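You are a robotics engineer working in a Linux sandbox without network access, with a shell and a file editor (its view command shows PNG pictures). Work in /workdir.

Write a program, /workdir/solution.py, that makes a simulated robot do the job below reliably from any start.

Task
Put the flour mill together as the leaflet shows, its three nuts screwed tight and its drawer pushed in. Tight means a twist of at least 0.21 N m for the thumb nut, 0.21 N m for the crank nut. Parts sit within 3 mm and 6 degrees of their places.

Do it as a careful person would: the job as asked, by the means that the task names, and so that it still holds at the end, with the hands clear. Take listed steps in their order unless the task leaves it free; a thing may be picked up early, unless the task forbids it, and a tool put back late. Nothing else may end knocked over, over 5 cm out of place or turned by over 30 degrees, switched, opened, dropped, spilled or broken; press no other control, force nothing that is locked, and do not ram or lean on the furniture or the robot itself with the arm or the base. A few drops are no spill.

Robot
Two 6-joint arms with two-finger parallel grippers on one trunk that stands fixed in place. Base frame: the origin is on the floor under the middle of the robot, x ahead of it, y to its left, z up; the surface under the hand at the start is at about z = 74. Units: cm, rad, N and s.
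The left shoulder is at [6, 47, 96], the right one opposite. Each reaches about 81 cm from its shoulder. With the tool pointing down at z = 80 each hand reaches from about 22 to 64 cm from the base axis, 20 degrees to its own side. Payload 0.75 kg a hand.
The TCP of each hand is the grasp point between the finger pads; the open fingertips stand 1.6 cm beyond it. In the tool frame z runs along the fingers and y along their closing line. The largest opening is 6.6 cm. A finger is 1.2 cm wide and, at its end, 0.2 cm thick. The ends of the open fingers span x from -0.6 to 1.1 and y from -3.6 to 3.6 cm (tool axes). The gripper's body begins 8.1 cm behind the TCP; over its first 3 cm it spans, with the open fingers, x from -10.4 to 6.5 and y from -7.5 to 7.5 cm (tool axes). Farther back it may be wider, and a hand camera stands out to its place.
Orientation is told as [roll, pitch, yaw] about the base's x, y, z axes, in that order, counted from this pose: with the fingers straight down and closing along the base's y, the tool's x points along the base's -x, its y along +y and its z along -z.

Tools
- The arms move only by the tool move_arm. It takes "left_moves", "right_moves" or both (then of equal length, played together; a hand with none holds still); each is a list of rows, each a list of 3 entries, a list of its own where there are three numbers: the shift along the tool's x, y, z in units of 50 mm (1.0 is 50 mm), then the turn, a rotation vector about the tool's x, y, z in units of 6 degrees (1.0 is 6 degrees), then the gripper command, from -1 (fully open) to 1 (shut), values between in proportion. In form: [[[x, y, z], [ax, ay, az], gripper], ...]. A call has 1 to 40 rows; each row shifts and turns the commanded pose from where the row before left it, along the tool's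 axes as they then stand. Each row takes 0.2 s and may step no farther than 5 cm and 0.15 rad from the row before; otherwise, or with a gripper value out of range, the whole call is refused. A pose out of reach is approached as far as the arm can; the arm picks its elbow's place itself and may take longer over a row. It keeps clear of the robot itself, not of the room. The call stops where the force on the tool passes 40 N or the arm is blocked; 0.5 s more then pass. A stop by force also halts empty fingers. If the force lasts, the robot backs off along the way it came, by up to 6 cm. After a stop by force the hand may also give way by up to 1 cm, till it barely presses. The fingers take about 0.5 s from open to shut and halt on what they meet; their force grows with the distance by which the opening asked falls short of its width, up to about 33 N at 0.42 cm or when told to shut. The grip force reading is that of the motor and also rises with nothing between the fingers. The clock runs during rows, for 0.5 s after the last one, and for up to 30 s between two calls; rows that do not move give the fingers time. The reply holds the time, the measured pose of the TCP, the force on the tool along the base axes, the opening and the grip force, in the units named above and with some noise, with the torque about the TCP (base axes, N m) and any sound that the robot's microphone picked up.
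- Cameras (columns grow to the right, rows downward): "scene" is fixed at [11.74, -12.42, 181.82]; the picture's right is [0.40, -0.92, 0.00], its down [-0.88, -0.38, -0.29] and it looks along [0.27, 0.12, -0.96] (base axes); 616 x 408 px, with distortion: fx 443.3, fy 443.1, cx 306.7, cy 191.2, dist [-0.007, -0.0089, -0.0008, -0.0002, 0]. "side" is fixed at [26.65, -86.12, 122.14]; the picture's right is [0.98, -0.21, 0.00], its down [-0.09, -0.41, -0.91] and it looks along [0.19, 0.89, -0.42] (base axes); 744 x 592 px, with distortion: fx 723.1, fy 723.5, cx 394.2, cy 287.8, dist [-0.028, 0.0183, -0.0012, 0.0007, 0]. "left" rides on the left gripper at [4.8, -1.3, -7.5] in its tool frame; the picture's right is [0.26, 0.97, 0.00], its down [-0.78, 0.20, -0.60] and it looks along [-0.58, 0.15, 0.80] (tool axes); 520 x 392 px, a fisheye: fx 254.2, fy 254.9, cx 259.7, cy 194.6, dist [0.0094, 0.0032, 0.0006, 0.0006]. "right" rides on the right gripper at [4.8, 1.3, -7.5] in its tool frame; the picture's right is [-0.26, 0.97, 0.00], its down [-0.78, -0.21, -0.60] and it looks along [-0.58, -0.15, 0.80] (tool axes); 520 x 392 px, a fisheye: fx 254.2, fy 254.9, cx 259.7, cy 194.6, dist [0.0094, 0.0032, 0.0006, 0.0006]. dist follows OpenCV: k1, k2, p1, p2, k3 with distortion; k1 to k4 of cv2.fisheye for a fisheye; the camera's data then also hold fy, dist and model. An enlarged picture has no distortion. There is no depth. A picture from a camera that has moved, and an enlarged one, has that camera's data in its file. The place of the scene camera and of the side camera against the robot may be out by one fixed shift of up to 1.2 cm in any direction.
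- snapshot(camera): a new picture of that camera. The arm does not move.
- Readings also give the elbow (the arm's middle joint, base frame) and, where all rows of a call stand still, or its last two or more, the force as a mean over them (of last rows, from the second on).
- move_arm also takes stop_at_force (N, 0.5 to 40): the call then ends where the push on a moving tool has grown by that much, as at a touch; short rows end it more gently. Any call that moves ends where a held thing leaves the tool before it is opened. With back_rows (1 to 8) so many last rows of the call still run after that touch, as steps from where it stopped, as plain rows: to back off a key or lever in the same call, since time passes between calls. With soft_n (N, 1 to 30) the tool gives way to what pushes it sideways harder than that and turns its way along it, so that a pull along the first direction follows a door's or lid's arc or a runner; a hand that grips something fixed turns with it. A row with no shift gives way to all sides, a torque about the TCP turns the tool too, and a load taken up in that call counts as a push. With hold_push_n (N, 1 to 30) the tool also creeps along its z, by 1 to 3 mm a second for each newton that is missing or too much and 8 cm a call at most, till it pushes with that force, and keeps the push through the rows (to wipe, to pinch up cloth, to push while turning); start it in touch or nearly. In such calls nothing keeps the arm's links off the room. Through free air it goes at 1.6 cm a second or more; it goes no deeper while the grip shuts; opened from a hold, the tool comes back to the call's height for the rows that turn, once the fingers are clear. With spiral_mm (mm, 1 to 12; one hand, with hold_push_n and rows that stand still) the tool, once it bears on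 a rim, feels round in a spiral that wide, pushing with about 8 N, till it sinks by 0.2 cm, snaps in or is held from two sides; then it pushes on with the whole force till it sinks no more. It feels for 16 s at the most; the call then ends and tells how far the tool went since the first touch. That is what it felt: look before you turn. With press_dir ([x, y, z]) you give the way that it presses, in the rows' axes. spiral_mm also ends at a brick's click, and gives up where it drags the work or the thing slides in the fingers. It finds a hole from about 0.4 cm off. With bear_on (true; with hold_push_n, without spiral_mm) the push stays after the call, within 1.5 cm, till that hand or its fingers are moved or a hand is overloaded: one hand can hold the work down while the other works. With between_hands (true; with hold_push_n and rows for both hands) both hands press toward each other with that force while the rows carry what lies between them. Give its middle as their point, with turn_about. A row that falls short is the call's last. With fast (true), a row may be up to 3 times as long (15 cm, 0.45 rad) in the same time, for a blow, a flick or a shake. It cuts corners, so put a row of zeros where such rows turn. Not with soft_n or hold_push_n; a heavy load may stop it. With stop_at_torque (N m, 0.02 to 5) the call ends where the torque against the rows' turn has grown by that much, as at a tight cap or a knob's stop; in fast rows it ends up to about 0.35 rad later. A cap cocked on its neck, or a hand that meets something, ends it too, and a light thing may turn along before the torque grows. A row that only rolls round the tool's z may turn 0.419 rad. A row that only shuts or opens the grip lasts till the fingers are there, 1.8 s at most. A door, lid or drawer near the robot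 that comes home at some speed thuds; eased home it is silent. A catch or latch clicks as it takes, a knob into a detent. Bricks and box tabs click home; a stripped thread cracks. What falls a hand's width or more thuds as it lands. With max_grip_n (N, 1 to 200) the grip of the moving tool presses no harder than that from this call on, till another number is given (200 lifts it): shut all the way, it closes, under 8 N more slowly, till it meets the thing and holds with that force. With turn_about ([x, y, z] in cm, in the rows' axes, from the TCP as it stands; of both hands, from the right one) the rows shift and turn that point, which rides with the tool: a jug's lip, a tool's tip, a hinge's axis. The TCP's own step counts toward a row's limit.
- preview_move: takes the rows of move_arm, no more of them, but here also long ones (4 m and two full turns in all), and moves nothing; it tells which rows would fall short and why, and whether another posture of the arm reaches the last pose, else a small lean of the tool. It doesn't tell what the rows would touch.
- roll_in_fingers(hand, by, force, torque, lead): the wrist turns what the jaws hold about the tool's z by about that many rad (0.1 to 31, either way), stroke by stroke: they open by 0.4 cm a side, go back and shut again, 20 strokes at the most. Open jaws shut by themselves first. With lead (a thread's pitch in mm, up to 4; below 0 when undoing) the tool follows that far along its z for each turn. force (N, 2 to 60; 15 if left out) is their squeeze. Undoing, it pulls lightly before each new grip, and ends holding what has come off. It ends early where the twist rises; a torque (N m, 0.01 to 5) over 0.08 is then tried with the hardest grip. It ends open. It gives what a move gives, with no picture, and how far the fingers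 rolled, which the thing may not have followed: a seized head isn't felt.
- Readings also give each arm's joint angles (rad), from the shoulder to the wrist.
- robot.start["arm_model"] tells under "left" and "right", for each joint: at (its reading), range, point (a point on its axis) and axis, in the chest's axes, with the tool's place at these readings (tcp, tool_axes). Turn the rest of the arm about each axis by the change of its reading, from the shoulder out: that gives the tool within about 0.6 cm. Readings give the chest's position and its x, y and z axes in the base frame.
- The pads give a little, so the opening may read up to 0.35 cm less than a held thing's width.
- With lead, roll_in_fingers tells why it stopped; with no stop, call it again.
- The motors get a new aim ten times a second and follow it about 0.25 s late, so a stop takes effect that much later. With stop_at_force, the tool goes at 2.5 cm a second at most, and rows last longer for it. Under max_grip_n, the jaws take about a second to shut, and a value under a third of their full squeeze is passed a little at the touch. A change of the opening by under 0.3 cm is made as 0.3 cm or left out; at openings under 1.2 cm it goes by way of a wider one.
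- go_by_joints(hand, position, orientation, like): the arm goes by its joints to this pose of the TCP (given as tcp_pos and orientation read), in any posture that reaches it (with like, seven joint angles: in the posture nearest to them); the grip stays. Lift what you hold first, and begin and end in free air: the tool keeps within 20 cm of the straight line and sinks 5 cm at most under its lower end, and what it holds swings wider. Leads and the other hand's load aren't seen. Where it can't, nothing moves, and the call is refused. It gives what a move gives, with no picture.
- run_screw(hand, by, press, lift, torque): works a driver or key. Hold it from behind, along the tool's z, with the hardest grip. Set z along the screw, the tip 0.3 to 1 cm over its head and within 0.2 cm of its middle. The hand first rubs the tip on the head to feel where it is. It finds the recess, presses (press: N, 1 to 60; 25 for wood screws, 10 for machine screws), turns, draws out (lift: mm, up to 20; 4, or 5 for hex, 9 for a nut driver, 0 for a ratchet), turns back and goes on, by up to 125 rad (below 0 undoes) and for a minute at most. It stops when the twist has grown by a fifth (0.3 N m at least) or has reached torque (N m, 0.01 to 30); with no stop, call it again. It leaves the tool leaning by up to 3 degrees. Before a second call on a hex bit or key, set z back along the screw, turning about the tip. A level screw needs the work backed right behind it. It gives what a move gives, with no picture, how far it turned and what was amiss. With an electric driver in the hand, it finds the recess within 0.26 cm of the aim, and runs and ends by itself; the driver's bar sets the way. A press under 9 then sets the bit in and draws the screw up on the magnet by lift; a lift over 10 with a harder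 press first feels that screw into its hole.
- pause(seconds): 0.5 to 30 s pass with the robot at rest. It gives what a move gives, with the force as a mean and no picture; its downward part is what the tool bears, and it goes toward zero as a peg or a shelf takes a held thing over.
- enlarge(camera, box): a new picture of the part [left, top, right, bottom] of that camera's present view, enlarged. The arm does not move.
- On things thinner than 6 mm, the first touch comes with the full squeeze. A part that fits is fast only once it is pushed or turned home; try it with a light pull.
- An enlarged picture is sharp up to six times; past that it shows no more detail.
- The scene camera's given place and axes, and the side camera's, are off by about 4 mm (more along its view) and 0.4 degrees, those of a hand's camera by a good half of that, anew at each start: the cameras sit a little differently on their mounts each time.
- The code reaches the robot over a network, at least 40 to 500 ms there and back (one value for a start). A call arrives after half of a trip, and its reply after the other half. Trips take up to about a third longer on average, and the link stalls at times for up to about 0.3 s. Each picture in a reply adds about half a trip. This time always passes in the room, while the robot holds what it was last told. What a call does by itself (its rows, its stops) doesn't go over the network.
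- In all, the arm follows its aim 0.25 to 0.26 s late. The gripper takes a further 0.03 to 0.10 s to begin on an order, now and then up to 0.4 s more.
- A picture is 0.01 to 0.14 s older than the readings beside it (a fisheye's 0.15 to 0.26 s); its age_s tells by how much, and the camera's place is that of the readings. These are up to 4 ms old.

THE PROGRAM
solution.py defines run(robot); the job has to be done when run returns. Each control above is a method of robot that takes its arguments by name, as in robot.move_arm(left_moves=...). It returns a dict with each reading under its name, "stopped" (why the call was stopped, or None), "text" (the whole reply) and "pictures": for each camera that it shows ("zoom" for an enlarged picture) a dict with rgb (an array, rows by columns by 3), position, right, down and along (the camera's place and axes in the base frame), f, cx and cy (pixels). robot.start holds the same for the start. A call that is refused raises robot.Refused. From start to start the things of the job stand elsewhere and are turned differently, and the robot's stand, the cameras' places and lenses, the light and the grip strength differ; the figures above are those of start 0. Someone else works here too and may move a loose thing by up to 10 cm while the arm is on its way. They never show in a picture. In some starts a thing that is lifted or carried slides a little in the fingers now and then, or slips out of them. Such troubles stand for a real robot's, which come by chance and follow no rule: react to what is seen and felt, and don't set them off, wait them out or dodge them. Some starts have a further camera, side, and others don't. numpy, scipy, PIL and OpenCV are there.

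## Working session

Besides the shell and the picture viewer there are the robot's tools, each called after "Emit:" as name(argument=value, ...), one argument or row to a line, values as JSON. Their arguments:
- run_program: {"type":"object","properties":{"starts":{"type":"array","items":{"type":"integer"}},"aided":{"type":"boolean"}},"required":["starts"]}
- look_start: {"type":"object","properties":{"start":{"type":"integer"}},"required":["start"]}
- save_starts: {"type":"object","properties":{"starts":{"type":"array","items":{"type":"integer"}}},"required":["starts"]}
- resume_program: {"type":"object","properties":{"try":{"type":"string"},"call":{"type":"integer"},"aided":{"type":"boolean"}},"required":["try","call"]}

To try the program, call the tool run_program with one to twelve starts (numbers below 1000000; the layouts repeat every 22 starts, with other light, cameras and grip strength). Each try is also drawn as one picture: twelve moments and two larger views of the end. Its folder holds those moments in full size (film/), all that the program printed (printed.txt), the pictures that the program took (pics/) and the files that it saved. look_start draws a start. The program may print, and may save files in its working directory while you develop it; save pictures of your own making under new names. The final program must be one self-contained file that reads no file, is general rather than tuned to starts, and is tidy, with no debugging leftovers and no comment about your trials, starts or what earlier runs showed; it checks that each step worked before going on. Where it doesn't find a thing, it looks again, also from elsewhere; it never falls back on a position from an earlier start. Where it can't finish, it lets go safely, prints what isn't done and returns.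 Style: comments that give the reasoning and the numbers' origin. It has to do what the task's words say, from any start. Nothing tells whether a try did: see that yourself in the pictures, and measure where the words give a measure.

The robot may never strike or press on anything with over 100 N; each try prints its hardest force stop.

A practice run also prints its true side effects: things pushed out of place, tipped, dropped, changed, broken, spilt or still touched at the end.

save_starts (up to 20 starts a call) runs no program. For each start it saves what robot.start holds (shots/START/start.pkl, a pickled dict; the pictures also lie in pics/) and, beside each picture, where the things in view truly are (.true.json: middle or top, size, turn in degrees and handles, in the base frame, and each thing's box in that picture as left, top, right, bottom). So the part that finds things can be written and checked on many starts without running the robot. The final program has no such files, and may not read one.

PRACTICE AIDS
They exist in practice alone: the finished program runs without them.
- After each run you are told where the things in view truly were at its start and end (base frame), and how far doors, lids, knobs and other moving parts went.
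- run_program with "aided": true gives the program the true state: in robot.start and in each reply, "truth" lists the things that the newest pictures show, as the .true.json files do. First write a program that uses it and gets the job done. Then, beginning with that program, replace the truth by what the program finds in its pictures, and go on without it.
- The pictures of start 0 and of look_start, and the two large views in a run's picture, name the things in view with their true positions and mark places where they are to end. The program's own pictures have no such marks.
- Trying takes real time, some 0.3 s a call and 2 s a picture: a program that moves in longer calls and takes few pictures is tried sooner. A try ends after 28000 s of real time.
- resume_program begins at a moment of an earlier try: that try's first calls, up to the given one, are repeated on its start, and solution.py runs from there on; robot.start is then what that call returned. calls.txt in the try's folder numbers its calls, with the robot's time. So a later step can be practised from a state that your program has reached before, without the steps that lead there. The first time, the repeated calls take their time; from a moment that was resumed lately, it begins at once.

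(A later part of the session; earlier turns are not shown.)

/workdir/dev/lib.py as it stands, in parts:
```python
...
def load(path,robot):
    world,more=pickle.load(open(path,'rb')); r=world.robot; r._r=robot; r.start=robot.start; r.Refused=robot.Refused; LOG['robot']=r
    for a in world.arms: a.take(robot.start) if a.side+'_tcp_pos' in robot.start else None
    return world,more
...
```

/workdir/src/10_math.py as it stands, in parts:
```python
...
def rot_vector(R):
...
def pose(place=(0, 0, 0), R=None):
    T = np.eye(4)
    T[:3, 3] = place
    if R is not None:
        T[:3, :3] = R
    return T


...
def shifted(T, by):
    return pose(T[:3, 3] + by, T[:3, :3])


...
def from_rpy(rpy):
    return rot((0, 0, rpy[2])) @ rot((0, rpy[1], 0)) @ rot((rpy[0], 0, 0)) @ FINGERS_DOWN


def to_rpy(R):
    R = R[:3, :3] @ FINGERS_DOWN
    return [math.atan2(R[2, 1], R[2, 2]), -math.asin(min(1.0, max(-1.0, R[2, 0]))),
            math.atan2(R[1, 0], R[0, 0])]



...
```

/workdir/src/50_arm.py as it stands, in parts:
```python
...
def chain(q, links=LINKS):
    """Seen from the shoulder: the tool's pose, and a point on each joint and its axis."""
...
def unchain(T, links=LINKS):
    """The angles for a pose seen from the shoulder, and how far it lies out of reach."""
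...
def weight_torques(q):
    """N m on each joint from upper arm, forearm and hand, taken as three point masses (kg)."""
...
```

```bash
cd /workdir; python -c "import matplotlib; print(matplotlib.__version__)"; cat > dev/an2.py <<'EOF'
import sys; sys.path.insert(0,'/workdir/dev')
from lib import *
log=pickle.load(open(sys.argv[1],'rb')); k=int(sys.argv[2])
np.set_printoptions(precision=1,suppress=True,linewidth=200,formatter={'float':lambda v:'%6.1f'%v})
q0=log[1][2][k]; print(q0.round(2).tolist(), weight_torques(q0))
p=None
for i,(tag,c,aim,q,ja,f) in enumerate(log):
    if i<14 or (i<114 and i%3==0) or i>=114:
        print('%3d %-6s %6.1f aim %6.1f'%(i,tag,c,(aim[k]-q0)[0]*1000),'q',(q[k]-q0)*1000,' aim-q',(aim[k]-q[k])*1000)
EOF
python dev/an2.py runs/015_start0/log.pkl 0
```

```text
[-0.54, 0.06, 1.72, -0.26, 0.79, 0.46] [   0.0    5.7    5.2    0.2    0.6   -0.0]
  0           7.1 aim  -40.0 q [ -42.0  -19.1  -23.6  -28.5  -35.3  -48.7]  aim-q [   2.0  -20.9  -16.4  -11.5   -4.7    8.7]
  1 in        8.2 aim    0.0 q [  -4.8   -0.1    4.7   -0.0   -5.8   -3.9]  aim-q [   4.8    0.1   -4.7    0.0    5.8    3.9]
  2 wait      9.3 aim    0.0 q [  -4.3    0.3    4.9   -0.5   -4.0   -3.0]  aim-q [   4.3   -0.3   -4.9    0.5    4.0    3.0]
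  3 wait     10.3 aim    0.0 q [  -3.5    0.8    5.4   -1.4   -4.7   -1.5]  aim-q [   3.5   -0.8   -5.4    1.4    4.7    1.5]
  4 wait     11.4 aim    0.0 q [  -4.4    1.1    5.3    1.9   -3.9   -6.2]  aim-q [   4.4   -1.1   -5.3   -1.9    3.9    6.2]
  5 wait     12.4 aim    0.0 q [  -4.6    1.1    6.6    1.6   -5.2   -5.9]  aim-q [   4.6   -1.1   -6.6   -1.6    5.2    5.9]
  6 wait     13.5 aim    0.0 q [  -4.7    1.0    7.5    1.6   -5.9   -5.9]  aim-q [   4.7   -1.0   -7.5   -1.6    5.9    5.9]
  7 wait     14.5 aim    0.0 q [  -4.0    1.6    7.1    0.3   -4.7   -4.4]  aim-q [   4.0   -1.6   -7.1   -0.3    4.7    4.4]
  8 wait     15.6 aim    0.0 q [  -3.4    0.3    9.5   -0.4   -5.6   -3.2]  aim-q [   3.4   -0.3   -9.5    0.4    5.6    3.2]
  9 wait     16.6 aim    0.0 q [  -3.1    0.3   10.2   -0.8   -6.2   -2.5]  aim-q [   3.1   -0.3  -10.2    0.8    6.2    2.5]
 10 wait     20.2 aim    0.0 q [  -3.7    1.9   10.5    0.4   -6.3   -3.5]  aim-q [   3.7   -1.9  -10.5   -0.4    6.3    3.5]
 11 wait     23.8 aim    0.0 q [  -3.8    2.9   10.3    1.5   -5.4   -4.2]  aim-q [   3.8   -2.9  -10.3   -1.5    5.4    4.2]
 12 wait     27.3 aim    0.0 q [  -3.8    3.6    9.1    2.9   -3.1   -5.3]  aim-q [   3.8   -3.6   -9.1   -2.9    3.1    5.3]
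 13 wait     30.9 aim    0.0 q [  -3.3    3.5   10.3    2.2   -4.0   -4.2]  aim-q [   3.3   -3.5  -10.3   -2.2    4.0    4.2]
 15 up       32.4 aim    1.0 q [  -3.5    4.1    9.9    2.9   -3.4   -4.8]  aim-q [   4.5   -3.1   -8.9   -1.9    4.4    5.8]
 18 up       34.8 aim    2.5 q [   0.8    7.7   10.9    1.6    7.8    1.3]  aim-q [   1.7   -5.2   -8.4    0.9   -5.3    1.2]
 21 up       37.1 aim    4.0 q [   2.2    7.6   11.4    3.5    6.8    3.6]  aim-q [   1.8   -3.6   -7.4    0.5   -2.8    0.4]
 24 up       39.4 aim    5.5 q [   4.9    8.0   12.6   -1.1    6.7   13.6]  aim-q [   0.6   -2.5   -7.1    6.6   -1.2   -8.1]
 27 up       41.6 aim    7.0 q [   4.5    8.5   13.9   18.5    6.9   -4.3]  aim-q [   2.5   -1.5   -6.9  -11.5    0.1   11.3]
 30 up       43.9 aim    8.5 q [   5.0   10.2   16.5   16.3    4.2    0.0]  aim-q [   3.5   -1.7   -8.0   -7.8    4.3    8.5]
 33 up       46.2 aim   10.0 q [   8.4   12.3   19.4    7.2    2.2    9.3]  aim-q [   1.6   -2.3   -9.4    2.8    7.8    0.7]
 36 up       48.4 aim   11.5 q [   7.2   13.1   22.4   17.4    4.6    6.9]  aim-q [   4.3   -1.6  -10.9   -5.9    6.9    4.6]
 39 up       50.8 aim   13.0 q [  11.7   14.2   23.6    7.5    5.7   18.0]  aim-q [   1.3   -1.2  -10.6    5.5    7.3   -5.0]
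 42 up       53.1 aim   14.5 q [  12.3   17.8   26.6   13.8    6.4   12.0]  aim-q [   2.2   -3.3  -12.1    0.7    8.1    2.5]
 45 down     55.4 aim   13.6 q [  13.8   20.5   25.4   10.7   14.0   17.3]  aim-q [  -0.2   -6.9  -11.8    2.9   -0.4   -3.7]
 48 down     57.6 aim   11.5 q [  13.7   19.8   26.5    9.5   12.9   17.3]  aim-q [  -2.2   -8.3  -15.0    2.0   -1.4   -5.8]
 51 down     59.9 aim    9.4 q [  11.1   19.9   26.2   13.4    2.7    4.8]  aim-q [  -1.7  -10.5  -16.8   -4.0    6.7    4.6]
 54 down     62.1 aim    7.3 q [   8.4   19.4   25.0   12.0    4.9   -0.2]  aim-q [  -1.1  -12.1  -17.7   -4.7    2.4    7.5]
 57 down     64.4 aim    5.2 q [   7.4   18.7   24.4   12.4    7.2   -3.3]  aim-q [  -2.2  -13.5  -19.2   -7.2   -2.0    8.5]
 60 down     66.7 aim    3.1 q [   5.2   18.6   22.7   10.3    1.0   -6.4]  aim-q [  -2.1  -15.5  -19.6   -7.2    2.1    9.5]
 63 down     68.9 aim    1.0 q [   3.6   19.0   19.9    3.9    2.2   -5.3]  aim-q [  -2.6  -18.0  -18.9   -2.9   -1.2    6.3]
 66 down     71.2 aim   -1.1 q [   0.7   17.3   17.0    4.6    2.3   -9.0]  aim-q [  -1.8  -18.4  -18.1   -5.7   -3.4    7.9]
 69 down     73.5 aim   -3.2 q [  -0.3   16.3   17.2    2.5   -0.6   -9.3]  aim-q [  -2.9  -19.5  -20.4   -5.7   -2.6    6.1]
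 72 down     75.7 aim   -5.3 q [  -4.4   13.9   15.0    2.9   -3.6  -12.9]  aim-q [  -0.9  -19.2  -20.3   -8.2   -1.7    7.6]
 75 down     78.0 aim   -7.4 q [  -4.8   13.9    9.9    2.6   -0.4  -14.8]  aim-q [  -2.6  -21.3  -17.3  -10.0   -7.0    7.4]
 78 down     80.2 aim   -9.5 q [  -6.9    7.8   11.0   -9.0   -6.9  -13.9]  aim-q [  -2.6  -17.3  -20.5   -0.5   -2.6    4.4]
 81 down     82.5 aim  -11.6 q [ -11.0    5.5    9.2   -2.4  -11.4  -19.3]  aim-q [  -0.6  -17.1  -20.8   -9.2   -0.2    7.7]
 84 down     84.8 aim  -13.7 q [ -14.1    0.7    8.8   -1.6  -11.8  -24.9]  aim-q [   0.4  -14.4  -22.5  -12.1   -1.9   11.2]
 87 down     87.0 aim  -15.8 q [ -16.4    0.2    7.1   -2.1  -12.7  -28.4]  aim-q [   0.6  -16.0  -22.9  -13.7   -3.1   12.6]
 90 down     89.3 aim  -17.9 q [ -19.3   -1.7    4.4   -1.7  -13.5  -31.8]  aim-q [   1.4  -16.2  -22.3  -16.2   -4.4   13.9]
 93 down     91.5 aim  -20.0 q [ -20.7   -4.9    2.5  -12.3  -19.2  -30.0]  aim-q [   0.7  -15.1  -22.5   -7.7   -0.8   10.0]
 96 down     93.8 aim  -22.1 q [ -21.1   -5.3   -2.5  -13.0  -13.3  -30.9]  aim-q [  -1.0  -16.8  -19.6   -9.1   -8.8    8.8]
 99 down     96.2 aim  -24.2 q [ -21.2   -8.8   -1.8  -18.0  -15.5  -29.3]  aim-q [  -3.0  -15.4  -22.4   -6.2   -8.7    5.1]
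102 down     98.4 aim  -26.3 q [ -24.7  -14.3   -5.2  -18.0  -26.9  -30.0]  aim-q [  -1.6  -12.0  -21.1   -8.3    0.6    3.7]
105 down    100.7 aim  -28.4 q [ -29.4  -16.1   -4.9  -12.1  -25.3  -41.5]  aim-q [   1.0  -12.3  -23.5  -16.3   -3.1   13.1]
108 down    103.0 aim  -30.5 q [ -28.1  -16.2   -7.2  -16.2  -23.5  -37.9]  aim-q [  -2.4  -14.3  -23.3  -14.3   -7.0    7.4]
111 down    105.2 aim  -32.6 q [ -30.3  -20.9   -8.7  -25.6  -32.0  -39.0]  aim-q [  -2.3  -11.7  -23.9   -7.0   -0.6    6.4]
114 up3     107.7 aim  -31.0 q [ -31.7  -22.7   -8.8  -27.0  -29.3  -34.1]  aim-q [   0.7   -8.3  -22.2   -4.0   -1.7    3.1]
115 up3     108.4 aim  -28.0 q [ -29.1  -23.5   -8.0  -27.2  -26.9  -28.8]  aim-q [   1.1   -4.5  -20.0   -0.8   -1.1    0.8]
116 up3     109.2 aim  -25.0 q [ -24.5  -23.0   -8.6  -26.9  -21.2  -24.0]  aim-q [  -0.5   -2.0  -16.4    1.9   -3.8   -1.0]
117 up3     110.0 aim  -22.0 q [ -23.8  -23.4   -7.9  -19.5  -19.3  -24.1]  aim-q [   1.8    1.4  -14.1   -2.5   -2.7    2.1]
118 up3     110.7 aim  -19.0 q [ -20.1  -23.6   -2.7  -20.2  -18.7  -16.7]  aim-q [   1.1    4.6  -16.3    1.2   -0.3   -2.3]
119 up3     111.5 aim  -16.0 q [ -13.8  -22.2   -0.2  -22.1  -16.6   -8.2]  aim-q [  -2.2    6.2  -15.8    6.1    0.6   -7.8]
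120 up3     112.2 aim  -13.0 q [ -14.6  -16.2    0.5  -11.7   -8.3  -15.2]  aim-q [   1.6    3.2  -13.5   -1.3   -4.7    2.2]
121 up3     113.1 aim  -10.0 q [ -13.6  -14.6    3.3   -4.9   -6.3  -14.4]  aim-q [   3.6    4.6  -13.3   -5.1   -3.7    4.4]
122 up3     113.8 aim   -7.0 q [  -3.8  -11.3    5.7  -10.9   -4.6    0.4]  aim-q [  -3.2    4.3  -12.7    3.9   -2.4   -7.4]
123 up3     114.6 aim   -4.0 q [  -3.8   -8.8   11.1   -8.2   -3.8    0.7]  aim-q [  -0.2    4.8  -15.1    4.2   -0.2   -4.7]
124 up3     115.3 aim   -1.0 q [  -2.1   -0.7   12.3    2.2    6.0   -2.0]  aim-q [   1.1   -0.3  -13.3   -3.2   -7.0    1.0]
125 up3     116.2 aim    2.0 q [   2.1   -0.8   16.7    7.2    5.4   -3.7]  aim-q [  -0.1    2.8  -14.7   -5.2   -3.4    5.7]
126 up3     117.0 aim    5.0 q [   2.7    0.5   20.2   10.2    4.9   -0.3]  aim-q [   2.3    4.5  -15.2   -5.2    0.1    5.3]
127 up3     117.8 aim    8.0 q [   6.2    2.8   22.7   10.7    7.5    6.4]  aim-q [   1.8    5.2  -14.7   -2.7    0.5    1.6]
128 up3     118.5 aim   11.0 q [  11.0    6.7   22.7   11.4   13.2   11.5]  aim-q [   0.0    4.3  -11.7   -0.4   -2.2   -0.5]
129 up3     119.3 aim   14.0 q [  15.3   12.2   25.1   10.3   21.0   20.7]  aim-q [  -1.3    1.8  -11.1    3.7   -7.0   -6.7]
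130 up3     120.0 aim   17.0 q [  18.0   12.7   31.3   13.3   20.7   23.1]  aim-q [  -1.0    4.3  -14.3    3.7   -3.7   -6.1]
131 up3     120.9 aim   20.0 q [  21.7   16.4   31.0   19.5   22.6   20.9]  aim-q [  -1.7    3.6  -11.0    0.5   -2.6   -0.9]
132 up3     121.8 aim   23.0 q [  24.8   18.5   38.2   19.2   21.8   27.1]  aim-q [  -1.8    4.5  -15.2    3.8    1.2   -4.1]
133 up3     122.6 aim   26.0 q [  25.5   21.7   39.9   24.6   24.7   30.1]  aim-q [   0.5    4.3  -13.9    1.4    1.3   -4.1]
134 down3   123.4 aim   23.0 q [  24.8   23.7   40.5   26.4   25.8   20.9]  aim-q [  -1.8   -0.7  -17.5   -3.4   -2.8    2.1]
135 down3   124.1 aim   20.0 q [  24.9   23.4   41.2   27.0   26.4   18.9]  aim-q [  -4.9   -3.4  -21.2   -7.0   -6.4    1.1]
136 down3   124.9 aim   17.0 q [  19.7   24.2   39.2   27.2   17.4   12.4]  aim-q [  -2.7   -7.2  -22.2  -10.2   -0.4    4.6]
137 down3   125.6 aim   14.0 q [  19.1   23.6   40.3   13.4   17.5   15.5]  aim-q [  -5.1   -9.6  -26.3    0.6   -3.5   -1.5]
138 down3   126.4 aim   11.0 q [  14.5   24.4   37.4   16.1   14.2   10.1]  aim-q [  -3.5  -13.4  -26.4   -5.1   -3.2    0.9]
139 down3   127.1 aim    8.0 q [  13.0   24.5   32.6    8.9   13.9    8.0]  aim-q [  -5.0  -16.5  -24.6   -0.9   -5.9    0.0]
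140 down3   127.9 aim    5.0 q [   8.2   19.8   29.7    9.6    8.2    1.3]  aim-q [  -3.2  -14.8  -24.7   -4.6   -3.2    3.7]
141 down3   128.8 aim    2.0 q [   5.6   19.0   22.4    7.1    7.5    0.4]  aim-q [  -3.6  -17.0  -20.4   -5.1   -5.5    1.6]
142 down3   129.5 aim   -1.0 q [   1.9   14.8   22.6   10.2    2.7   -7.3]  aim-q [  -2.9  -15.8  -23.6  -11.2   -3.7    6.3]
143 down3   130.2 aim   -4.0 q [   1.8    8.7   22.3    0.8    2.7   -4.3]  aim-q [  -5.8  -12.7  -26.3   -4.8   -6.7    0.3]
144 down3   131.0 aim   -7.0 q [   1.3    9.1   16.4   -5.2    4.0   -4.0]  aim-q [  -8.3  -16.1  -23.4   -1.8  -11.0   -3.0]
145 down3   131.8 aim  -10.0 q [  -7.1    5.0   15.1   -4.0   -5.4  -11.7]  aim-q [  -2.9  -15.0  -25.1   -6.0   -4.6    1.7]
146 down3   132.5 aim  -13.0 q [  -6.9    2.3   15.7  -13.3   -7.9   -9.3]  aim-q [  -6.1  -15.3  -28.7    0.3   -5.1   -3.7]
147 down3   133.3 aim  -16.0 q [ -14.0    0.5   10.9  -11.8  -11.5  -17.1]  aim-q [  -2.0  -16.5  -26.9   -4.2   -4.5    1.1]
148 down3   134.0 aim  -19.0 q [ -16.6   -4.0    8.7  -10.9  -15.8  -20.2]  aim-q [  -2.4  -15.0  -27.7   -8.1   -3.2    1.2]
149 down3   134.8 aim  -22.0 q [ -17.5   -4.7    2.5  -17.2  -16.7  -20.7]  aim-q [  -4.5  -17.3  -24.5   -4.8   -5.3   -1.3]
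150 down3   135.5 aim  -25.0 q [ -18.9   -9.0   -0.8  -22.2  -15.9  -22.7]  aim-q [  -6.1  -16.0  -24.2   -2.8   -9.1   -2.3]
151 down3   136.3 aim  -28.0 q [ -21.9  -10.9   -2.2  -26.1  -21.0  -19.4]  aim-q [  -6.1  -17.1  -25.8   -1.9   -7.0   -8.6]
152 down3   137.0 aim  -31.0 q [ -23.9  -13.7   -7.1  -30.1  -21.7  -20.9]  aim-q [  -7.1  -17.3  -23.9   -0.9   -9.3  -10.1]
153 down3   137.8 aim  -34.0 q [ -26.1  -16.2   -9.9  -33.2  -24.1  -23.6]  aim-q [  -7.9  -17.8  -24.1   -0.8   -9.9  -10.4]
154 up10    138.5 aim  -24.0 q [ -21.5  -16.4  -11.4  -30.6  -19.6  -18.4]  aim-q [  -2.5   -7.6  -12.6    6.6   -4.4   -5.6]
155 up10    139.4 aim  -14.0 q [ -17.5  -16.3   -2.4  -10.5  -12.3  -22.1]  aim-q [   3.5    2.3  -11.6   -3.5   -1.7    8.1]
156 up10    140.2 aim   -4.0 q [  -5.4   -6.3    7.7   -4.8   -3.0   -8.9]  aim-q [   1.4    2.3  -11.7    0.8   -1.0    4.9]
157 up10    140.9 aim    6.0 q [   3.0    5.7   14.3   10.4    7.8   -3.7]  aim-q [   3.0    0.3   -8.3   -4.4   -1.8    9.7]
158 up10    141.7 aim   16.0 q [  14.0   13.4   25.5   13.9   19.1   17.4]  aim-q [   2.0    2.6   -9.5    2.1   -3.1   -1.4]
159 up10    142.4 aim   26.0 q [  24.5   24.0   37.1   25.4   27.2   26.8]  aim-q [   1.5    2.0  -11.1    0.6   -1.2   -0.8]
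160 up10    143.2 aim   36.0 q [  35.3   33.2   47.8   36.3   35.9   34.3]  aim-q [   0.7    2.8  -11.8   -0.3    0.1    1.7]
161 up10    144.0 aim   46.0 q [  43.2   39.8   59.3   51.0   43.7   35.5]  aim-q [   2.8    6.2  -13.3   -5.0    2.3   10.5]
162 down10  144.8 aim   36.0 q [  40.0   40.6   57.3   46.2   43.5   33.8]  aim-q [  -4.0   -4.6  -21.3  -10.2   -7.5    2.2]
163 down10  145.5 aim   26.0 q [  31.7   40.5   50.3   31.7   36.4   32.4]  aim-q [  -5.7  -14.5  -24.3   -5.7  -10.4   -6.4]
164 down10  146.3 aim   16.0 q [  18.8   33.3   38.0   28.0   25.6   12.4]  aim-q [  -2.8  -17.3  -22.0  -12.0   -9.6    3.6]
165 down10  147.0 aim    6.0 q [   9.2   20.3   30.0   11.7   14.5    4.2]  aim-q [  -3.2  -14.3  -24.0   -5.7   -8.5    1.8]
166 down10  147.8 aim   -4.0 q [  -0.7   13.4   19.5    4.7    6.2   -1.4]  aim-q [  -3.3  -17.4  -23.5   -8.7  -10.2   -2.6]
167 down10  148.6 aim  -14.0 q [ -14.2   -2.4   16.9   -2.0  -15.6  -19.7]  aim-q [   0.2  -11.6  -30.9  -12.0    1.6    5.7]
168 down10  149.4 aim  -24.0 q [ -21.8   -7.9   -0.2  -13.4  -17.2  -27.1]  aim-q [  -2.2  -16.1  -23.8  -10.6   -6.8    3.1]
169 down10  150.2 aim  -34.0 q [ -28.6  -17.1   -8.1  -34.1  -26.1  -27.8]  aim-q [  -5.4  -16.9  -25.9    0.1   -7.9   -6.2]
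170 wait    151.2 aim  -34.0 q [ -28.5  -17.3   -9.1  -34.3  -25.8  -27.8]  aim-q [  -5.5  -16.7  -24.9    0.3   -8.2   -6.2]
171 wait    152.2 aim  -34.0 q [ -28.6  -17.1  -10.6  -33.8  -24.5  -28.5]  aim-q [  -5.4  -16.9  -23.4   -0.2   -9.5   -5.5]
172 wait    153.3 aim  -34.0 q [ -28.6  -18.0  -10.0  -35.0  -26.2  -27.6]  aim-q [  -5.4  -16.0  -24.0    1.0   -7.8   -6.4]
173 wait    154.4 aim  -34.0 q [ -28.9  -18.0  -11.2  -34.4  -25.0  -28.6]  aim-q [  -5.1  -16.0  -22.8    0.4   -9.0   -5.4]Traceback (most recent call last):
  File "<string>", line 1, in <module>
    import matplotlib; print(matplotlib.__version__)
    ^^^^^^^^^^^^^^^^^
ModuleNotFoundError: No module named 'matplotlib'
```

```bash
cd /workdir; cat > dev/an3.py <<'EOF'
import sys; sys.path.insert(0,'/workdir/dev')
from lib import *
log=pickle.load(open(sys.argv[1],'rb')); k=int(sys.argv[2])
np.set_printoptions(precision=1,suppress=True,linewidth=220,formatter={'float':lambda v:'%5.1f'%v})
sg=1 if k==0 else -1
def ja2q(j): return np.array([j[0]*-sg,j[1]+CROOK,j[3]-CROOK,j[4]*-sg,j[5],j[6]*-sg])
for i,(tag,c,aim,q,ja,f) in enumerate(log):
    if i<6 or 14<=i<44 or 76<i<96:
        A,Q=chain(aim[k])[0],chain(q[k])[0]
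        print('%3d %-5s'%(i,tag),'pos mm',(Q[:3,3]-A[:3,3])*10,'rot',rot_vector(Q[:3,:3]@A[:3,:3].T)*1000,'aim-ja',(aim[k]-ja2q(ja[k]))*1000,'q-ja',(q[k]-ja2q(ja[k]))*1000, ja[k][2])
EOF
python dev/an3.py runs/015_start0/log.pkl 0
```

```text
  0       pos mm [ -1.2   1.3 -17.0] rot [ 28.9  33.2   1.5] aim-ja [  1.4 -21.4 -14.8  -9.7  -6.2   6.9] q-ja [ -0.6  -0.5   1.7   1.9  -1.5  -1.7] 0.0
  1 in    pos mm [ -1.2  -1.4  -1.3] rot [ -1.7   0.7  -0.2] aim-ja [  5.4  -0.4  -2.8   0.3   5.8   2.9] q-ja [  0.6  -0.5   2.0   0.3  -0.1  -1.0] 0.0
  2 wait  pos mm [ -1.4  -1.2  -1.7] rot [ -0.7   2.7  -0.7] aim-ja [  5.4  -2.4  -4.8  -0.7   5.8   2.9] q-ja [  1.1  -2.0   0.1  -1.2   1.8  -0.1] 0.0
  3 wait  pos mm [ -1.2  -1.0  -2.0] rot [ -0.7   2.7  -0.7] aim-ja [  3.4  -2.4  -4.8  -0.7   5.8   2.9] q-ja [ -0.0  -1.6   0.6  -2.1   1.0   1.4] 0.0
  4 wait  pos mm [ -1.3  -0.9  -2.3] rot [  0.8   4.0   1.3] aim-ja [  3.4  -2.4  -4.8  -0.7   3.8   2.9] q-ja [ -1.0  -1.3   0.5   1.2  -0.1  -3.3] 0.0
  5 wait  pos mm [ -1.4  -0.9  -2.7] rot [  0.8   4.0   1.3] aim-ja [  3.4  -2.4  -6.8  -0.7   3.8   2.9] q-ja [ -1.1  -1.2  -0.1   1.0  -1.5  -3.0] 0.0
 14 up    pos mm [ -1.8  -0.3  -4.9] rot [  4.3   8.3   0.8] aim-ja [  3.9  -3.9  -9.3  -2.2   2.3   3.4] q-ja [  0.1  -0.8   0.7  -0.5  -2.5  -1.2] 0.0
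 15 up    pos mm [ -1.8  -0.6  -4.5] rot [  3.7   8.1   1.0] aim-ja [  4.4  -3.4  -8.8  -1.7   2.8   1.9] q-ja [ -0.1  -0.3   0.2   0.2  -1.6  -3.9] 0.0
 16 up    pos mm [ -1.9  -0.3  -4.1] rot [  2.9   6.7  -2.3] aim-ja [  2.9  -2.9  -8.3  -1.2   3.3   1.4] q-ja [  0.2  -1.2   1.5  -3.1  -0.8   2.7] 0.0
 17 up    pos mm [ -1.9  -0.4  -3.8] rot [  1.6   5.9  -2.2] aim-ja [  3.4  -2.4  -7.8  -0.7   3.8   1.9] q-ja [  0.7  -1.4   2.4  -3.7  -1.4   3.7] 0.0
 18 up    pos mm [ -2.7   0.4  -6.1] rot [  8.2  17.3  -1.8] aim-ja [  2.9  -6.9  -7.3  -0.2  -5.7   2.4] q-ja [  1.2  -1.6   1.1  -1.1  -0.4   1.2] 0.0
 19 up    pos mm [ -2.7   0.1  -5.5] rot [  6.9  16.5  -1.7] aim-ja [  3.4  -6.4  -6.8   0.3  -5.2   2.9] q-ja [  1.2  -1.7   0.9  -1.0  -0.1   1.1] 0.0
 20 up    pos mm [ -2.2   0.5  -5.1] rot [  6.6  14.4  -1.4] aim-ja [ -0.1  -5.9  -6.3   0.8  -4.7  -2.6] q-ja [ -0.9  -1.7   1.2  -0.6  -0.6  -2.8] 0.0
 21 up    pos mm [ -2.2   0.2  -4.7] rot [  6.4  12.3  -2.1] aim-ja [  0.4  -5.4  -5.8   3.3  -4.2  -3.1] q-ja [ -1.4  -1.8   1.7   2.8  -1.4  -3.5] 0.0
 22 up    pos mm [ -2.2   0.0  -4.3] rot [  4.0  12.7  -3.1] aim-ja [  0.9  -4.9  -5.3   3.8  -3.7  -2.6] q-ja [  0.1  -1.5   1.7  -0.8  -0.5   0.3] 0.0
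 23 up    pos mm [ -2.1  -0.3  -4.0] rot [  2.6  11.9  -2.9] aim-ja [  1.4  -4.4  -4.8   4.3  -3.2  -2.1] q-ja [  0.2  -1.1   1.6  -1.0  -0.7   0.7] 0.0
 24 up    pos mm [ -2.0  -0.2  -3.8] rot [  2.9   9.2  -6.1] aim-ja [  1.9  -3.9  -6.3   4.8  -1.7  -6.6] q-ja [  1.4  -1.3   0.8  -1.8  -0.5   1.5] 0.0
 25 up    pos mm [ -2.0  -0.4  -3.5] rot [  1.5   8.4  -5.9] aim-ja [  2.4  -3.4  -5.8   5.3  -1.2  -6.1] q-ja [  1.6  -1.4   1.5  -2.1  -1.1   2.1] 0.0
 26 up    pos mm [ -1.9  -0.4  -3.8] rot [  2.8   7.6  -4.7] aim-ja [  0.9  -2.9  -7.3   5.8  -0.7  -7.6] q-ja [ -0.9  -0.6   0.7   1.5  -2.2  -2.6] 0.0
 27 up    pos mm [ -1.1   1.3  -3.8] rot [  9.8   6.2   4.4] aim-ja [  1.4  -2.4  -6.8  -9.7  -0.2   7.9] q-ja [ -1.1  -0.9   0.1   1.8  -0.4  -3.4] 0.0
 28 up    pos mm [ -1.0   1.0  -4.2] rot [  8.1   7.2   3.4] aim-ja [  1.9  -3.9  -6.3  -9.2   0.3   8.4] q-ja [  0.1  -1.1   0.9  -1.5  -0.8   0.4] 0.0
 29 up    pos mm [ -1.1   0.7  -4.0] rot [  6.8   6.4   3.6] aim-ja [  2.4  -3.4  -6.8  -8.7   0.8   8.9] q-ja [ -0.0  -1.1   1.0  -1.7  -1.8   0.5] 0.0
 30 up    pos mm [ -1.2   0.4  -3.7] rot [  6.6   4.3   2.8] aim-ja [  2.9  -2.9  -6.3  -8.2   1.3   8.4] q-ja [ -0.6  -1.2   1.7  -0.3  -3.0  -0.1] 0.0
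 31 up    pos mm [ -1.3   0.0  -4.3] rot [  4.2   4.7   1.9] aim-ja [  3.4  -3.4  -7.8  -4.7   5.8   4.9] q-ja [  0.2  -1.1   2.0  -1.2  -1.2  -0.1] 0.0
 32 up    pos mm [ -1.5  -0.6  -4.2] rot [  2.8   7.1   0.4] aim-ja [  3.9  -4.9  -7.3  -2.2   6.3   5.4] q-ja [  0.5  -1.4   0.7  -2.0   1.5   2.2] 0.0
 33 up    pos mm [ -1.1  -0.3  -3.8] rot [ -0.1   5.0   1.5] aim-ja [  3.4  -4.4  -6.8   0.3   6.8   2.9] q-ja [  1.8  -2.1   2.6  -2.5  -1.1   2.3] 0.0
 34 up    pos mm [ -0.9   0.5  -3.8] rot [  5.4   2.2  -0.5] aim-ja [  3.9  -3.9  -8.3  -6.2   7.3   3.4] q-ja [  2.2  -2.1   0.8  -2.7   0.7   2.9] 0.0
 35 up    pos mm [ -1.2   0.4  -3.8] rot [  6.4   3.3  -0.3] aim-ja [  4.4  -3.4  -7.8  -5.7   5.8   3.9] q-ja [  1.7  -1.7   0.6  -0.5   1.1   1.0] 0.0
 36 up    pos mm [ -1.7   0.1  -4.5] rot [  6.6   3.8  -0.2] aim-ja [  4.9  -2.9  -9.3  -5.2   6.3   4.4] q-ja [  0.6  -1.3   1.6   0.8  -0.7  -0.2] 0.0
 37 up    pos mm [ -1.7  -0.2  -4.2] rot [  4.2   4.2  -1.1] aim-ja [  5.4  -2.4  -9.8  -4.7   6.8   2.9] q-ja [  1.8  -0.7   0.6  -2.7  -0.1   1.3] 0.0
 38 up    pos mm [ -1.5  -0.1  -4.0] rot [  1.8   4.7  -2.0] aim-ja [ -0.1  -3.9  -9.3   4.8   5.3  -5.6] q-ja [ -1.6  -2.1   1.0   1.8  -1.5  -2.1] 0.0
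 39 up    pos mm [ -1.6  -0.3  -3.8] rot [ -0.1   4.5  -2.4] aim-ja [  0.4  -3.4  -8.8   5.3   5.8  -5.1] q-ja [ -0.9  -2.2   1.8  -0.1  -1.5  -0.1] 0.0
 40 up    pos mm [ -2.3  -0.0  -4.6] rot [  2.9   9.4  -3.3] aim-ja [  0.9  -4.9  -8.3   5.8   1.3  -5.6] q-ja [ -0.5  -2.7   2.0   1.1  -1.0  -1.3] 0.0
 41 up    pos mm [ -1.6   0.4  -5.6] rot [  4.2   8.6   1.9] aim-ja [  1.4  -4.4  -9.8   0.3   5.8  -0.1] q-ja [ -0.2  -0.7   2.3   0.3  -1.2  -2.3] 0.0
 42 up    pos mm [ -1.6   0.1  -5.4] rot [  2.9   7.7   2.1] aim-ja [  1.9  -3.9 -11.3   0.8   6.3   0.4] q-ja [ -0.2  -0.5   0.8   0.2  -1.8  -2.1] 0.0
 43 up    pos mm [ -1.7   0.9  -5.7] rot [  8.9   7.4  -1.1] aim-ja [  2.4  -4.4 -10.8  -5.7   4.8   0.9] q-ja [  0.4  -0.8   0.6  -1.4   0.4  -0.1] 0.0
 77 down  pos mm [ -1.6   3.1 -15.7] rot [ 20.1  32.5   3.9] aim-ja [ -3.4 -20.2 -16.6  -1.5  -3.0   1.1] q-ja [  1.0  -2.6   3.9  -1.6  -2.7   1.6] 0.0
 78 down  pos mm [ -2.4   2.7 -15.9] rot [ 19.9  36.1   5.4] aim-ja [ -2.1 -18.9 -17.3  -3.2  -3.7   5.4] q-ja [  0.6  -1.5   3.2  -2.6  -1.2   1.1] 0.0
 79 down  pos mm [ -2.4   2.9 -16.4] rot [ 21.8  37.2   5.2] aim-ja [ -1.8 -19.6 -18.0  -3.9  -4.4   4.7] q-ja [  0.6  -1.5   2.4  -1.7  -0.7  -0.5] 0.0
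 80 down  pos mm [ -2.1   2.6 -15.8] rot [ 24.2  30.1   5.7] aim-ja [ -0.5 -18.3 -18.7  -8.6  -0.1   8.0] q-ja [ -1.6  -1.6   2.1   2.3  -1.4  -2.7] 0.0
 81 down  pos mm [ -2.0   3.0 -16.1] rot [ 24.9  31.1   4.9] aim-ja [ -1.2 -17.0 -19.4 -11.3  -0.8   7.3] q-ja [ -0.6   0.2   1.4  -2.0  -0.7  -0.4] 0.0
 82 down  pos mm [ -2.0   3.8 -15.0] rot [ 24.8  28.4   4.9] aim-ja [ -1.9 -14.7 -20.1 -12.0  -1.5   8.6] q-ja [  0.0  -1.0   1.6  -2.0  -0.9   2.3] 0.0
 83 down  pos mm [ -2.1   4.1 -15.4] rot [ 26.7  29.5   4.7] aim-ja [ -0.6 -15.4 -20.8 -12.7  -2.2   7.9] q-ja [  1.6  -1.3   0.9  -1.4  -0.0   1.3] 0.0
 84 down  pos mm [ -2.7   3.4 -15.9] rot [ 26.3  31.8   5.7] aim-ja [  0.7 -16.1 -20.5 -13.4  -2.9   8.2] q-ja [  0.3  -1.7   2.0  -1.2  -1.1  -3.0] 0.0
 85 down  pos mm [ -2.6   3.6 -16.2] rot [ 26.2  32.1   4.9] aim-ja [  0.0 -16.8 -21.2 -12.1  -1.6   7.5] q-ja [  0.9  -2.0   1.8  -2.0   0.2  -0.6] 0.0
 86 down  pos mm [ -2.9   3.2 -16.5] rot [ 26.8  33.2   6.2] aim-ja [  0.3 -17.5 -21.9 -12.8  -2.3  10.8] q-ja [ -0.9  -2.5   1.3  -0.0  -0.6  -2.1] 0.0
 87 down  pos mm [ -2.8   3.5 -17.0] rot [ 28.7  34.3   6.0] aim-ja [ -0.4 -16.2 -22.6 -13.5  -3.0  10.1] q-ja [ -1.0  -0.1   0.3   0.2   0.0  -2.5] 0.0
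 88 down  pos mm [ -2.7   3.8 -17.4] rot [ 29.9  34.7   5.8] aim-ja [ -1.1 -16.9 -23.3 -14.2  -3.7   9.4] q-ja [ -1.2  -0.6   0.2  -0.1  -0.3  -2.4] 0.0
 89 down  pos mm [ -2.3   3.8 -16.6] rot [ 28.8  33.1   5.6] aim-ja [  0.2 -17.6 -20.0 -14.9  -6.4  10.7] q-ja [  1.0  -1.6   1.7  -1.7  -2.6   0.3] 0.0
 90 down  pos mm [ -2.8   3.5 -17.1] rot [ 30.7  34.2   5.4] aim-ja [  1.5 -18.3 -18.7 -15.6  -7.1  11.0] q-ja [  0.1  -2.1   3.6   0.7  -2.7  -2.9] 0.0
 91 down  pos mm [ -2.1   2.2 -15.9] rot [ 20.0  31.6   3.9] aim-ja [  0.8 -17.0 -19.4  -5.3   1.2   5.3] q-ja [  1.6  -0.6   2.6  -3.0  -0.6   1.5] 0.0
 92 down  pos mm [ -2.2   2.6 -15.7] rot [ 20.4  31.3   3.8] aim-ja [  0.1 -16.7 -20.1  -5.0   0.5   4.6] q-ja [  1.8  -1.8   2.6  -2.8  -0.4   1.8] 0.0
 93 down  pos mm [ -2.7   2.5 -16.0] rot [ 23.1  33.1   5.6] aim-ja [  0.4 -17.4 -20.8  -6.7  -0.2   7.9] q-ja [ -0.2  -2.3   1.8   1.1   0.5  -2.1] 0.0
 94 down  pos mm [ -2.6   2.9 -16.5] rot [ 25.0  34.1   5.4] aim-ja [ -0.3 -18.1 -21.5  -7.4  -0.9   7.2] q-ja [ -0.2  -2.5   1.2   1.3   1.2  -2.3] 0.0
 95 down  pos mm [ -2.6   3.0 -16.3] rot [ 26.9  35.2   5.2] aim-ja [ -1.0 -18.8 -19.2 -10.1  -5.6   7.5] q-ja [ -1.2  -2.8   1.5   0.9  -0.2  -3.9] 0.0
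```

```bash
cd /workdir; cat > dev/an4.py <<'EOF'
import sys; sys.path.insert(0,'/workdir/dev')
from lib import *
log=pickle.load(open(sys.argv[1],'rb')); k=int(sys.argv[2])
np.set_printoptions(precision=1,suppress=True,linewidth=220,formatter={'float':lambda v:'%5.1f'%v})
sg=1 if k==0 else -1
sh=np.array([6,47*sg,96.])
def ja2q(j): return np.array([j[0]*-sg,j[1]+CROOK,j[3]-CROOK,j[4]*-sg,j[5],j[6]*-sg])
pj=None;pr=None
for i,(tag,c,aim,q,ja,f) in enumerate(log):
    A=shifted(chain(aim[k])[0],sh); rpy=np.array(to_rpy(A))
    R=unchain(shifted(pose(A[:3,3].round(1),from_rpy(rpy.round(2))),-sh))[0]
    j=ja2q(ja[k])
    if 14<=i<44 or 76<i<96:
        print('%3d %-5s'%(i,tag),'pos %.3f %.3f %.3f'%tuple(A[:3,3]),'rpy %.4f %.4f %.4f'%tuple(rpy),'dja',(j-pj)*1000,'dR',(R-pr)*1000)
    pj=j;pr=R
EOF
python dev/an4.py runs/015_start0/log.pkl 0; head -c 1500 runs/015_start0/calls.txt
```

```text
 14 up    pos 40.091 22.040 104.059 rpy -0.0007 -0.6156 -0.8703 dja [  0.0   0.0   0.0   2.0   0.0   0.0] dR [  0.0   0.0   0.0   0.0   0.0   0.0]
 15 up    pos 40.092 22.070 104.011 rpy -0.0004 -0.6141 -0.8706 dja [  0.0   0.0   0.0   0.0   0.0   2.0] dR [  1.1   3.2  -3.9   5.6   9.9  -3.2]
 16 up    pos 40.093 22.100 103.963 rpy -0.0000 -0.6125 -0.8710 dja [  2.0   0.0   0.0   0.0   0.0   1.0] dR [  0.0   0.0   0.0   0.0   0.0   0.0]
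 17 up    pos 40.095 22.129 103.914 rpy 0.0003 -0.6110 -0.8713 dja [  0.0   0.0   0.0   0.0   0.0   0.0] dR [  0.0   0.7   2.7  -0.8  -3.3   1.2]
 18 up    pos 40.096 22.159 103.866 rpy 0.0006 -0.6094 -0.8716 dja [  1.0   5.0   0.0   0.0  10.0   0.0] dR [  2.7  -1.7   1.8  -2.0   0.6   3.7]
 19 up    pos 40.097 22.189 103.818 rpy 0.0008 -0.6079 -0.8719 dja [  0.0   0.0   0.0   0.0   0.0   0.0] dR [  0.0   0.7   2.7  -0.9  -3.3   1.2]
 20 up    pos 40.098 22.219 103.770 rpy 0.0011 -0.6063 -0.8722 dja [  4.0   0.0   0.0   0.0   0.0   6.0] dR [  0.0   0.0   0.0   0.0   0.0   0.0]
 21 up    pos 40.099 22.248 103.723 rpy 0.0014 -0.6048 -0.8725 dja [  0.0   0.0   0.0  -2.0   0.0   1.0] dR [ -1.7   4.9  -5.7   7.6   9.3  -6.9]
 22 up    pos 40.100 22.278 103.675 rpy 0.0017 -0.6032 -0.8728 dja [  0.0   0.0   0.0   0.0   0.0   0.0] dR [  2.7  -1.7   1.8  -2.0   0.6   3.6]
 23 up    pos 40.101 22.308 103.627 rpy 0.0020 -0.6017 -0.8731 dja [  0.0   0.0   0.0   0.0   0.0   0.0] dR [  0.0   0.7   2.7  -0.8  -3.3   1.2]
 24 up    pos 40.102 22.338 103.579 rpy 0.0023 -0.6001 -0.8734 dja [  0.0   0.0   2.0   0.0  -1.0   5.0] dR [  0.0   0.0   0.0   0.0   0.0   0.0]
 25 up    pos 40.103 22.368 103.531 rpy 0.0026 -0.5986 -0.8737 dja [  0.0   0.0   0.0   0.0   0.0   0.0] dR [  2.7  -0.9   4.4  -2.8  -2.7   4.9]
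 26 up    pos 40.103 22.398 103.483 rpy 0.0028 -0.5970 -0.8740 dja [  2.0   0.0   2.0   0.0   0.0   2.0] dR [  0.0   0.0   0.0   0.0   0.0   0.0]
 27 up    pos 40.104 22.428 103.436 rpy 0.0031 -0.5954 -0.8743 dja [  0.0   0.0   0.0  16.0   0.0 -15.0] dR [  0.0   0.7   2.6  -0.9  -3.3   1.2]
 28 up    pos 40.104 22.458 103.388 rpy 0.0034 -0.5939 -0.8746 dja [  0.0   2.0   0.0   0.0   0.0   0.0] dR [  1.0   2.6  -6.6   6.5  13.1  -4.4]
 29 up    pos 40.105 22.488 103.341 rpy 0.0036 -0.5923 -0.8749 dja [  0.0   0.0   1.0   0.0   0.0   0.0] dR [  0.0   0.7   2.6  -0.8  -3.3   1.2]
 30 up    pos 40.105 22.518 103.293 rpy 0.0039 -0.5908 -0.8752 dja [  0.0   0.0   0.0   0.0   0.0   1.0] dR [  3.3   1.2  -1.3  -9.2   3.4  17.4]
 31 up    pos 40.106 22.548 103.245 rpy 0.0042 -0.5892 -0.8755 dja [  0.0   1.0   2.0  -3.0  -4.0   4.0] dR [  0.0   0.7   2.6  -0.9  -3.2   1.2]
 32 up    pos 40.106 22.578 103.198 rpy 0.0044 -0.5877 -0.8758 dja [  0.0   2.0   0.0  -2.0   0.0   0.0] dR [  2.8  -1.6   1.8  -1.9   0.6   3.6]
 33 up    pos 40.106 22.608 103.150 rpy 0.0047 -0.5861 -0.8761 dja [  1.0   0.0   0.0  -2.0   0.0   3.0] dR [  0.0   0.0   0.0   0.0   0.0   0.0]
 34 up    pos 40.106 22.639 103.103 rpy 0.0049 -0.5846 -0.8764 dja [  0.0   0.0   2.0   7.0   0.0   0.0] dR [ -1.8   5.0  -5.7   7.8   9.1  -7.1]
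 35 up    pos 40.107 22.669 103.056 rpy 0.0052 -0.5830 -0.8767 dja [  0.0   0.0   0.0   0.0   2.0   0.0] dR [ -3.2  -3.8   4.1  14.5  -5.6 -12.6]
 36 up    pos 40.107 22.699 103.008 rpy 0.0054 -0.5815 -0.8770 dja [  0.0   0.0   2.0   0.0   0.0   0.0] dR [  0.0   0.7   2.6  -0.8  -3.3   1.1]
 37 up    pos 40.107 22.729 102.961 rpy 0.0057 -0.5799 -0.8773 dja [  0.0   0.0   1.0   0.0   0.0   2.0] dR [  0.0   0.0   0.0   0.0   0.0   0.0]
 38 up    pos 40.107 22.760 102.914 rpy 0.0059 -0.5784 -0.8776 dja [  6.0   2.0   0.0  -9.0   2.0   9.0] dR [  2.7  -0.9   4.4  -2.7  -2.7   4.8]
 39 up    pos 40.106 22.790 102.867 rpy 0.0062 -0.5768 -0.8778 dja [  0.0   0.0   0.0   0.0   0.0   0.0] dR [  0.0   0.0   0.0   0.0   0.0   0.0]
 40 up    pos 40.106 22.820 102.819 rpy 0.0064 -0.5752 -0.8781 dja [  0.0   2.0   0.0   0.0   5.0   1.0] dR [  0.0   0.8   2.6  -0.8  -3.3   1.2]
 41 up    pos 40.106 22.851 102.772 rpy 0.0066 -0.5737 -0.8784 dja [  0.0   0.0   2.0   6.0  -4.0  -5.0] dR [  0.9   2.6  -6.5   6.6  12.9  -4.4]
 42 up    pos 40.106 22.881 102.725 rpy 0.0069 -0.5721 -0.8787 dja [  0.0   0.0   2.0   0.0   0.0   0.0] dR [  0.0   0.8   2.6  -0.8  -3.3   1.1]
 43 up    pos 40.105 22.912 102.678 rpy 0.0071 -0.5706 -0.8790 dja [  0.0   1.0   0.0   7.0   2.0   0.0] dR [  0.0   0.0   0.0   0.0   0.0   0.0]
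 77 down  pos 40.052 21.496 104.961 rpy -0.0069 -0.6445 -0.8642 dja [  0.0   0.0   0.0   0.0   0.0   0.0] dR [  0.0  -0.6  -2.7   0.9   3.2  -1.3]
 78 down  pos 40.049 21.455 105.030 rpy -0.0074 -0.6467 -0.8637 dja [ -2.0  -2.0   0.0   1.0   0.0  -5.0] dR [ -0.1  -7.0  11.4  -7.2 -13.3   6.0]
 79 down  pos 40.045 21.415 105.098 rpy -0.0079 -0.6488 -0.8632 dja [ -1.0   0.0   0.0   0.0   0.0   0.0] dR [ -2.8   1.1  -4.5   3.1   2.6  -5.0]
 80 down  pos 40.041 21.374 105.167 rpy -0.0085 -0.6510 -0.8627 dja [ -2.0  -2.0   0.0   4.0  -5.0  -4.0] dR [  0.0  -0.6  -2.8   0.9   3.2  -1.3]
 81 down  pos 40.036 21.334 105.235 rpy -0.0090 -0.6532 -0.8622 dja [  0.0  -2.0   0.0   2.0   0.0   0.0] dR [ -2.7   1.7  -1.8   2.1  -0.6  -3.7]
 82 down  pos 40.032 21.294 105.304 rpy -0.0095 -0.6553 -0.8617 dja [  0.0  -3.0   0.0   0.0   0.0  -2.0] dR [  1.5  -4.8   5.7  -7.6  -9.6   6.9]
 83 down  pos 40.028 21.254 105.373 rpy -0.0101 -0.6575 -0.8612 dja [ -2.0   0.0   0.0   0.0   0.0   0.0] dR [  0.0  -0.6  -2.8   0.9   3.2  -1.3]
 84 down  pos 40.023 21.213 105.442 rpy -0.0106 -0.6597 -0.8607 dja [ -2.0   0.0  -1.0   0.0   0.0  -1.0] dR [ -2.7   1.7  -1.8   2.2  -0.7  -3.7]
 85 down  pos 40.018 21.173 105.511 rpy -0.0112 -0.6618 -0.8602 dja [  0.0   0.0   0.0  -2.0  -2.0   0.0] dR [  0.0  -0.6  -2.8   0.9   3.2  -1.3]
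 86 down  pos 40.014 21.133 105.580 rpy -0.0117 -0.6640 -0.8597 dja [ -1.0   0.0   0.0   0.0   0.0  -4.0] dR [ -2.7   1.2  -4.6   3.1   2.6  -5.0]
 87 down  pos 40.009 21.094 105.649 rpy -0.0123 -0.6662 -0.8592 dja [  0.0  -2.0   0.0   0.0   0.0   0.0] dR [  1.5  -4.2   8.5  -8.5 -12.8   8.2]
 88 down  pos 40.004 21.054 105.718 rpy -0.0129 -0.6683 -0.8587 dja [  0.0   0.0   0.0   0.0   0.0   0.0] dR [  0.0  -0.6  -2.8   1.0   3.2  -1.3]
 89 down  pos 39.998 21.014 105.787 rpy -0.0135 -0.6705 -0.8582 dja [ -2.0   0.0  -4.0   0.0   2.0  -2.0] dR [ -2.7   1.2  -4.6   3.2   2.6  -5.1]
 90 down  pos 39.993 20.974 105.856 rpy -0.0140 -0.6727 -0.8576 dja [ -2.0   0.0  -2.0   0.0   0.0  -1.0] dR [  0.0  -0.6  -2.8   0.9   3.2  -1.3]
 91 down  pos 39.988 20.935 105.926 rpy -0.0146 -0.6748 -0.8571 dja [  0.0  -2.0   0.0 -11.0  -9.0   5.0] dR [ -2.7   1.7  -1.8   2.2  -0.7  -3.7]
 92 down  pos 39.982 20.895 105.995 rpy -0.0152 -0.6770 -0.8566 dja [  0.0  -1.0   0.0  -1.0   0.0   0.0] dR [  7.7  -2.7   3.8 -25.5  -3.6  24.6]
 93 down  pos 39.976 20.856 106.065 rpy -0.0158 -0.6791 -0.8560 dja [ -1.0   0.0   0.0   1.0   0.0  -4.0] dR [  0.0  -0.5  -2.8   1.0   3.2  -1.4]
 94 down  pos 39.970 20.816 106.134 rpy -0.0165 -0.6813 -0.8555 dja [  0.0   0.0   0.0   0.0   0.0   0.0] dR [ -2.7   1.7  -1.8   2.2  -0.7  -3.7]
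 95 down  pos 39.964 20.777 106.204 rpy -0.0171 -0.6835 -0.8550 dja [  0.0   0.0  -3.0   2.0   4.0  -1.0] dR [ -3.9  -1.8  -1.5  12.1  -0.7 -20.1]
1 0.8 s go_by_joints
2 1.6 s go_by_joints
3 3.7 s move_arm
4 5.9 s move_arm
5 7.1 s move_arm
6 8.2 s move_arm
7 9.3 s pause
8 10.3 s pause
9 11.4 s pause
10 12.4 s pause
11 13.5 s pause
12 14.5 s pause
13 15.6 s pause
14 16.6 s pause
15 20.2 s pause
16 23.8 s pause
17 27.3 s pause
18 30.9 s pause
19 31.6 s move_arm
20 32.4 s move_arm
21 33.1 s move_arm
22 34.1 s move_arm
23 34.8 s move_arm
24 35.6 s move_arm
25 36.3 s move_arm
26 37.1 s move_arm
27 37.9 s move_arm
28 38.6 s move_arm
29 39.4 s move_arm
30 40.1 s move_arm
31 40.9 s move_arm
32 41.6 s move_arm
33 42.4 s move_arm
34 43.2 s move_arm
35 43.9 s move_arm
36 44.7 s move_arm
37 45.4 s move_arm
38 46.2 s move_arm
39 46.9 s move_arm
40 47.7 s move_arm
41 48.4 s move_arm
42 49.3 s move_arm
43 50.1 s move_arm
44 50.8 s move_arm
45 51.6 s move_arm
46 52.3 s move_arm
47 53.1 s move_arm
48 53.9 s move_arm
49 54.6 s move_arm
50 55.4 s move_arm
51 56.1 s move_arm
52 56.9 s move_arm
53 57.6 s move_arm
54 58.4 s move_arm
55 59.1 s move_arm
56 59.9 s move_arm
57 60.6 s move_arm
58 61.4 s move_arm
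59 62.1 s move_arm
60 62.9 s move_arm
61 63.7 s move_arm
62 64.4 s move_arm
63 65.2 s move_arm
64 65.9 s move_arm
65 66.7 s move_arm
66 67.4 s move_arm
67 68.2 s move_arm
68 68.9 s move_arm
69 69.7 s move_arm
70 70.4 s move_arm
71 71.2 s move_arm
72 72.0 s move_arm
73 72.7 s move_arm
74 73.5 s move_arm
75 74.2 s move_arm
76 75.0 s move_arm
77 75.7 s move_arm
78 76.5 s move_arm
79 77.2 s move_arm
80 78.0 s move_arm
81 78.7 s move_arm
82 79
```

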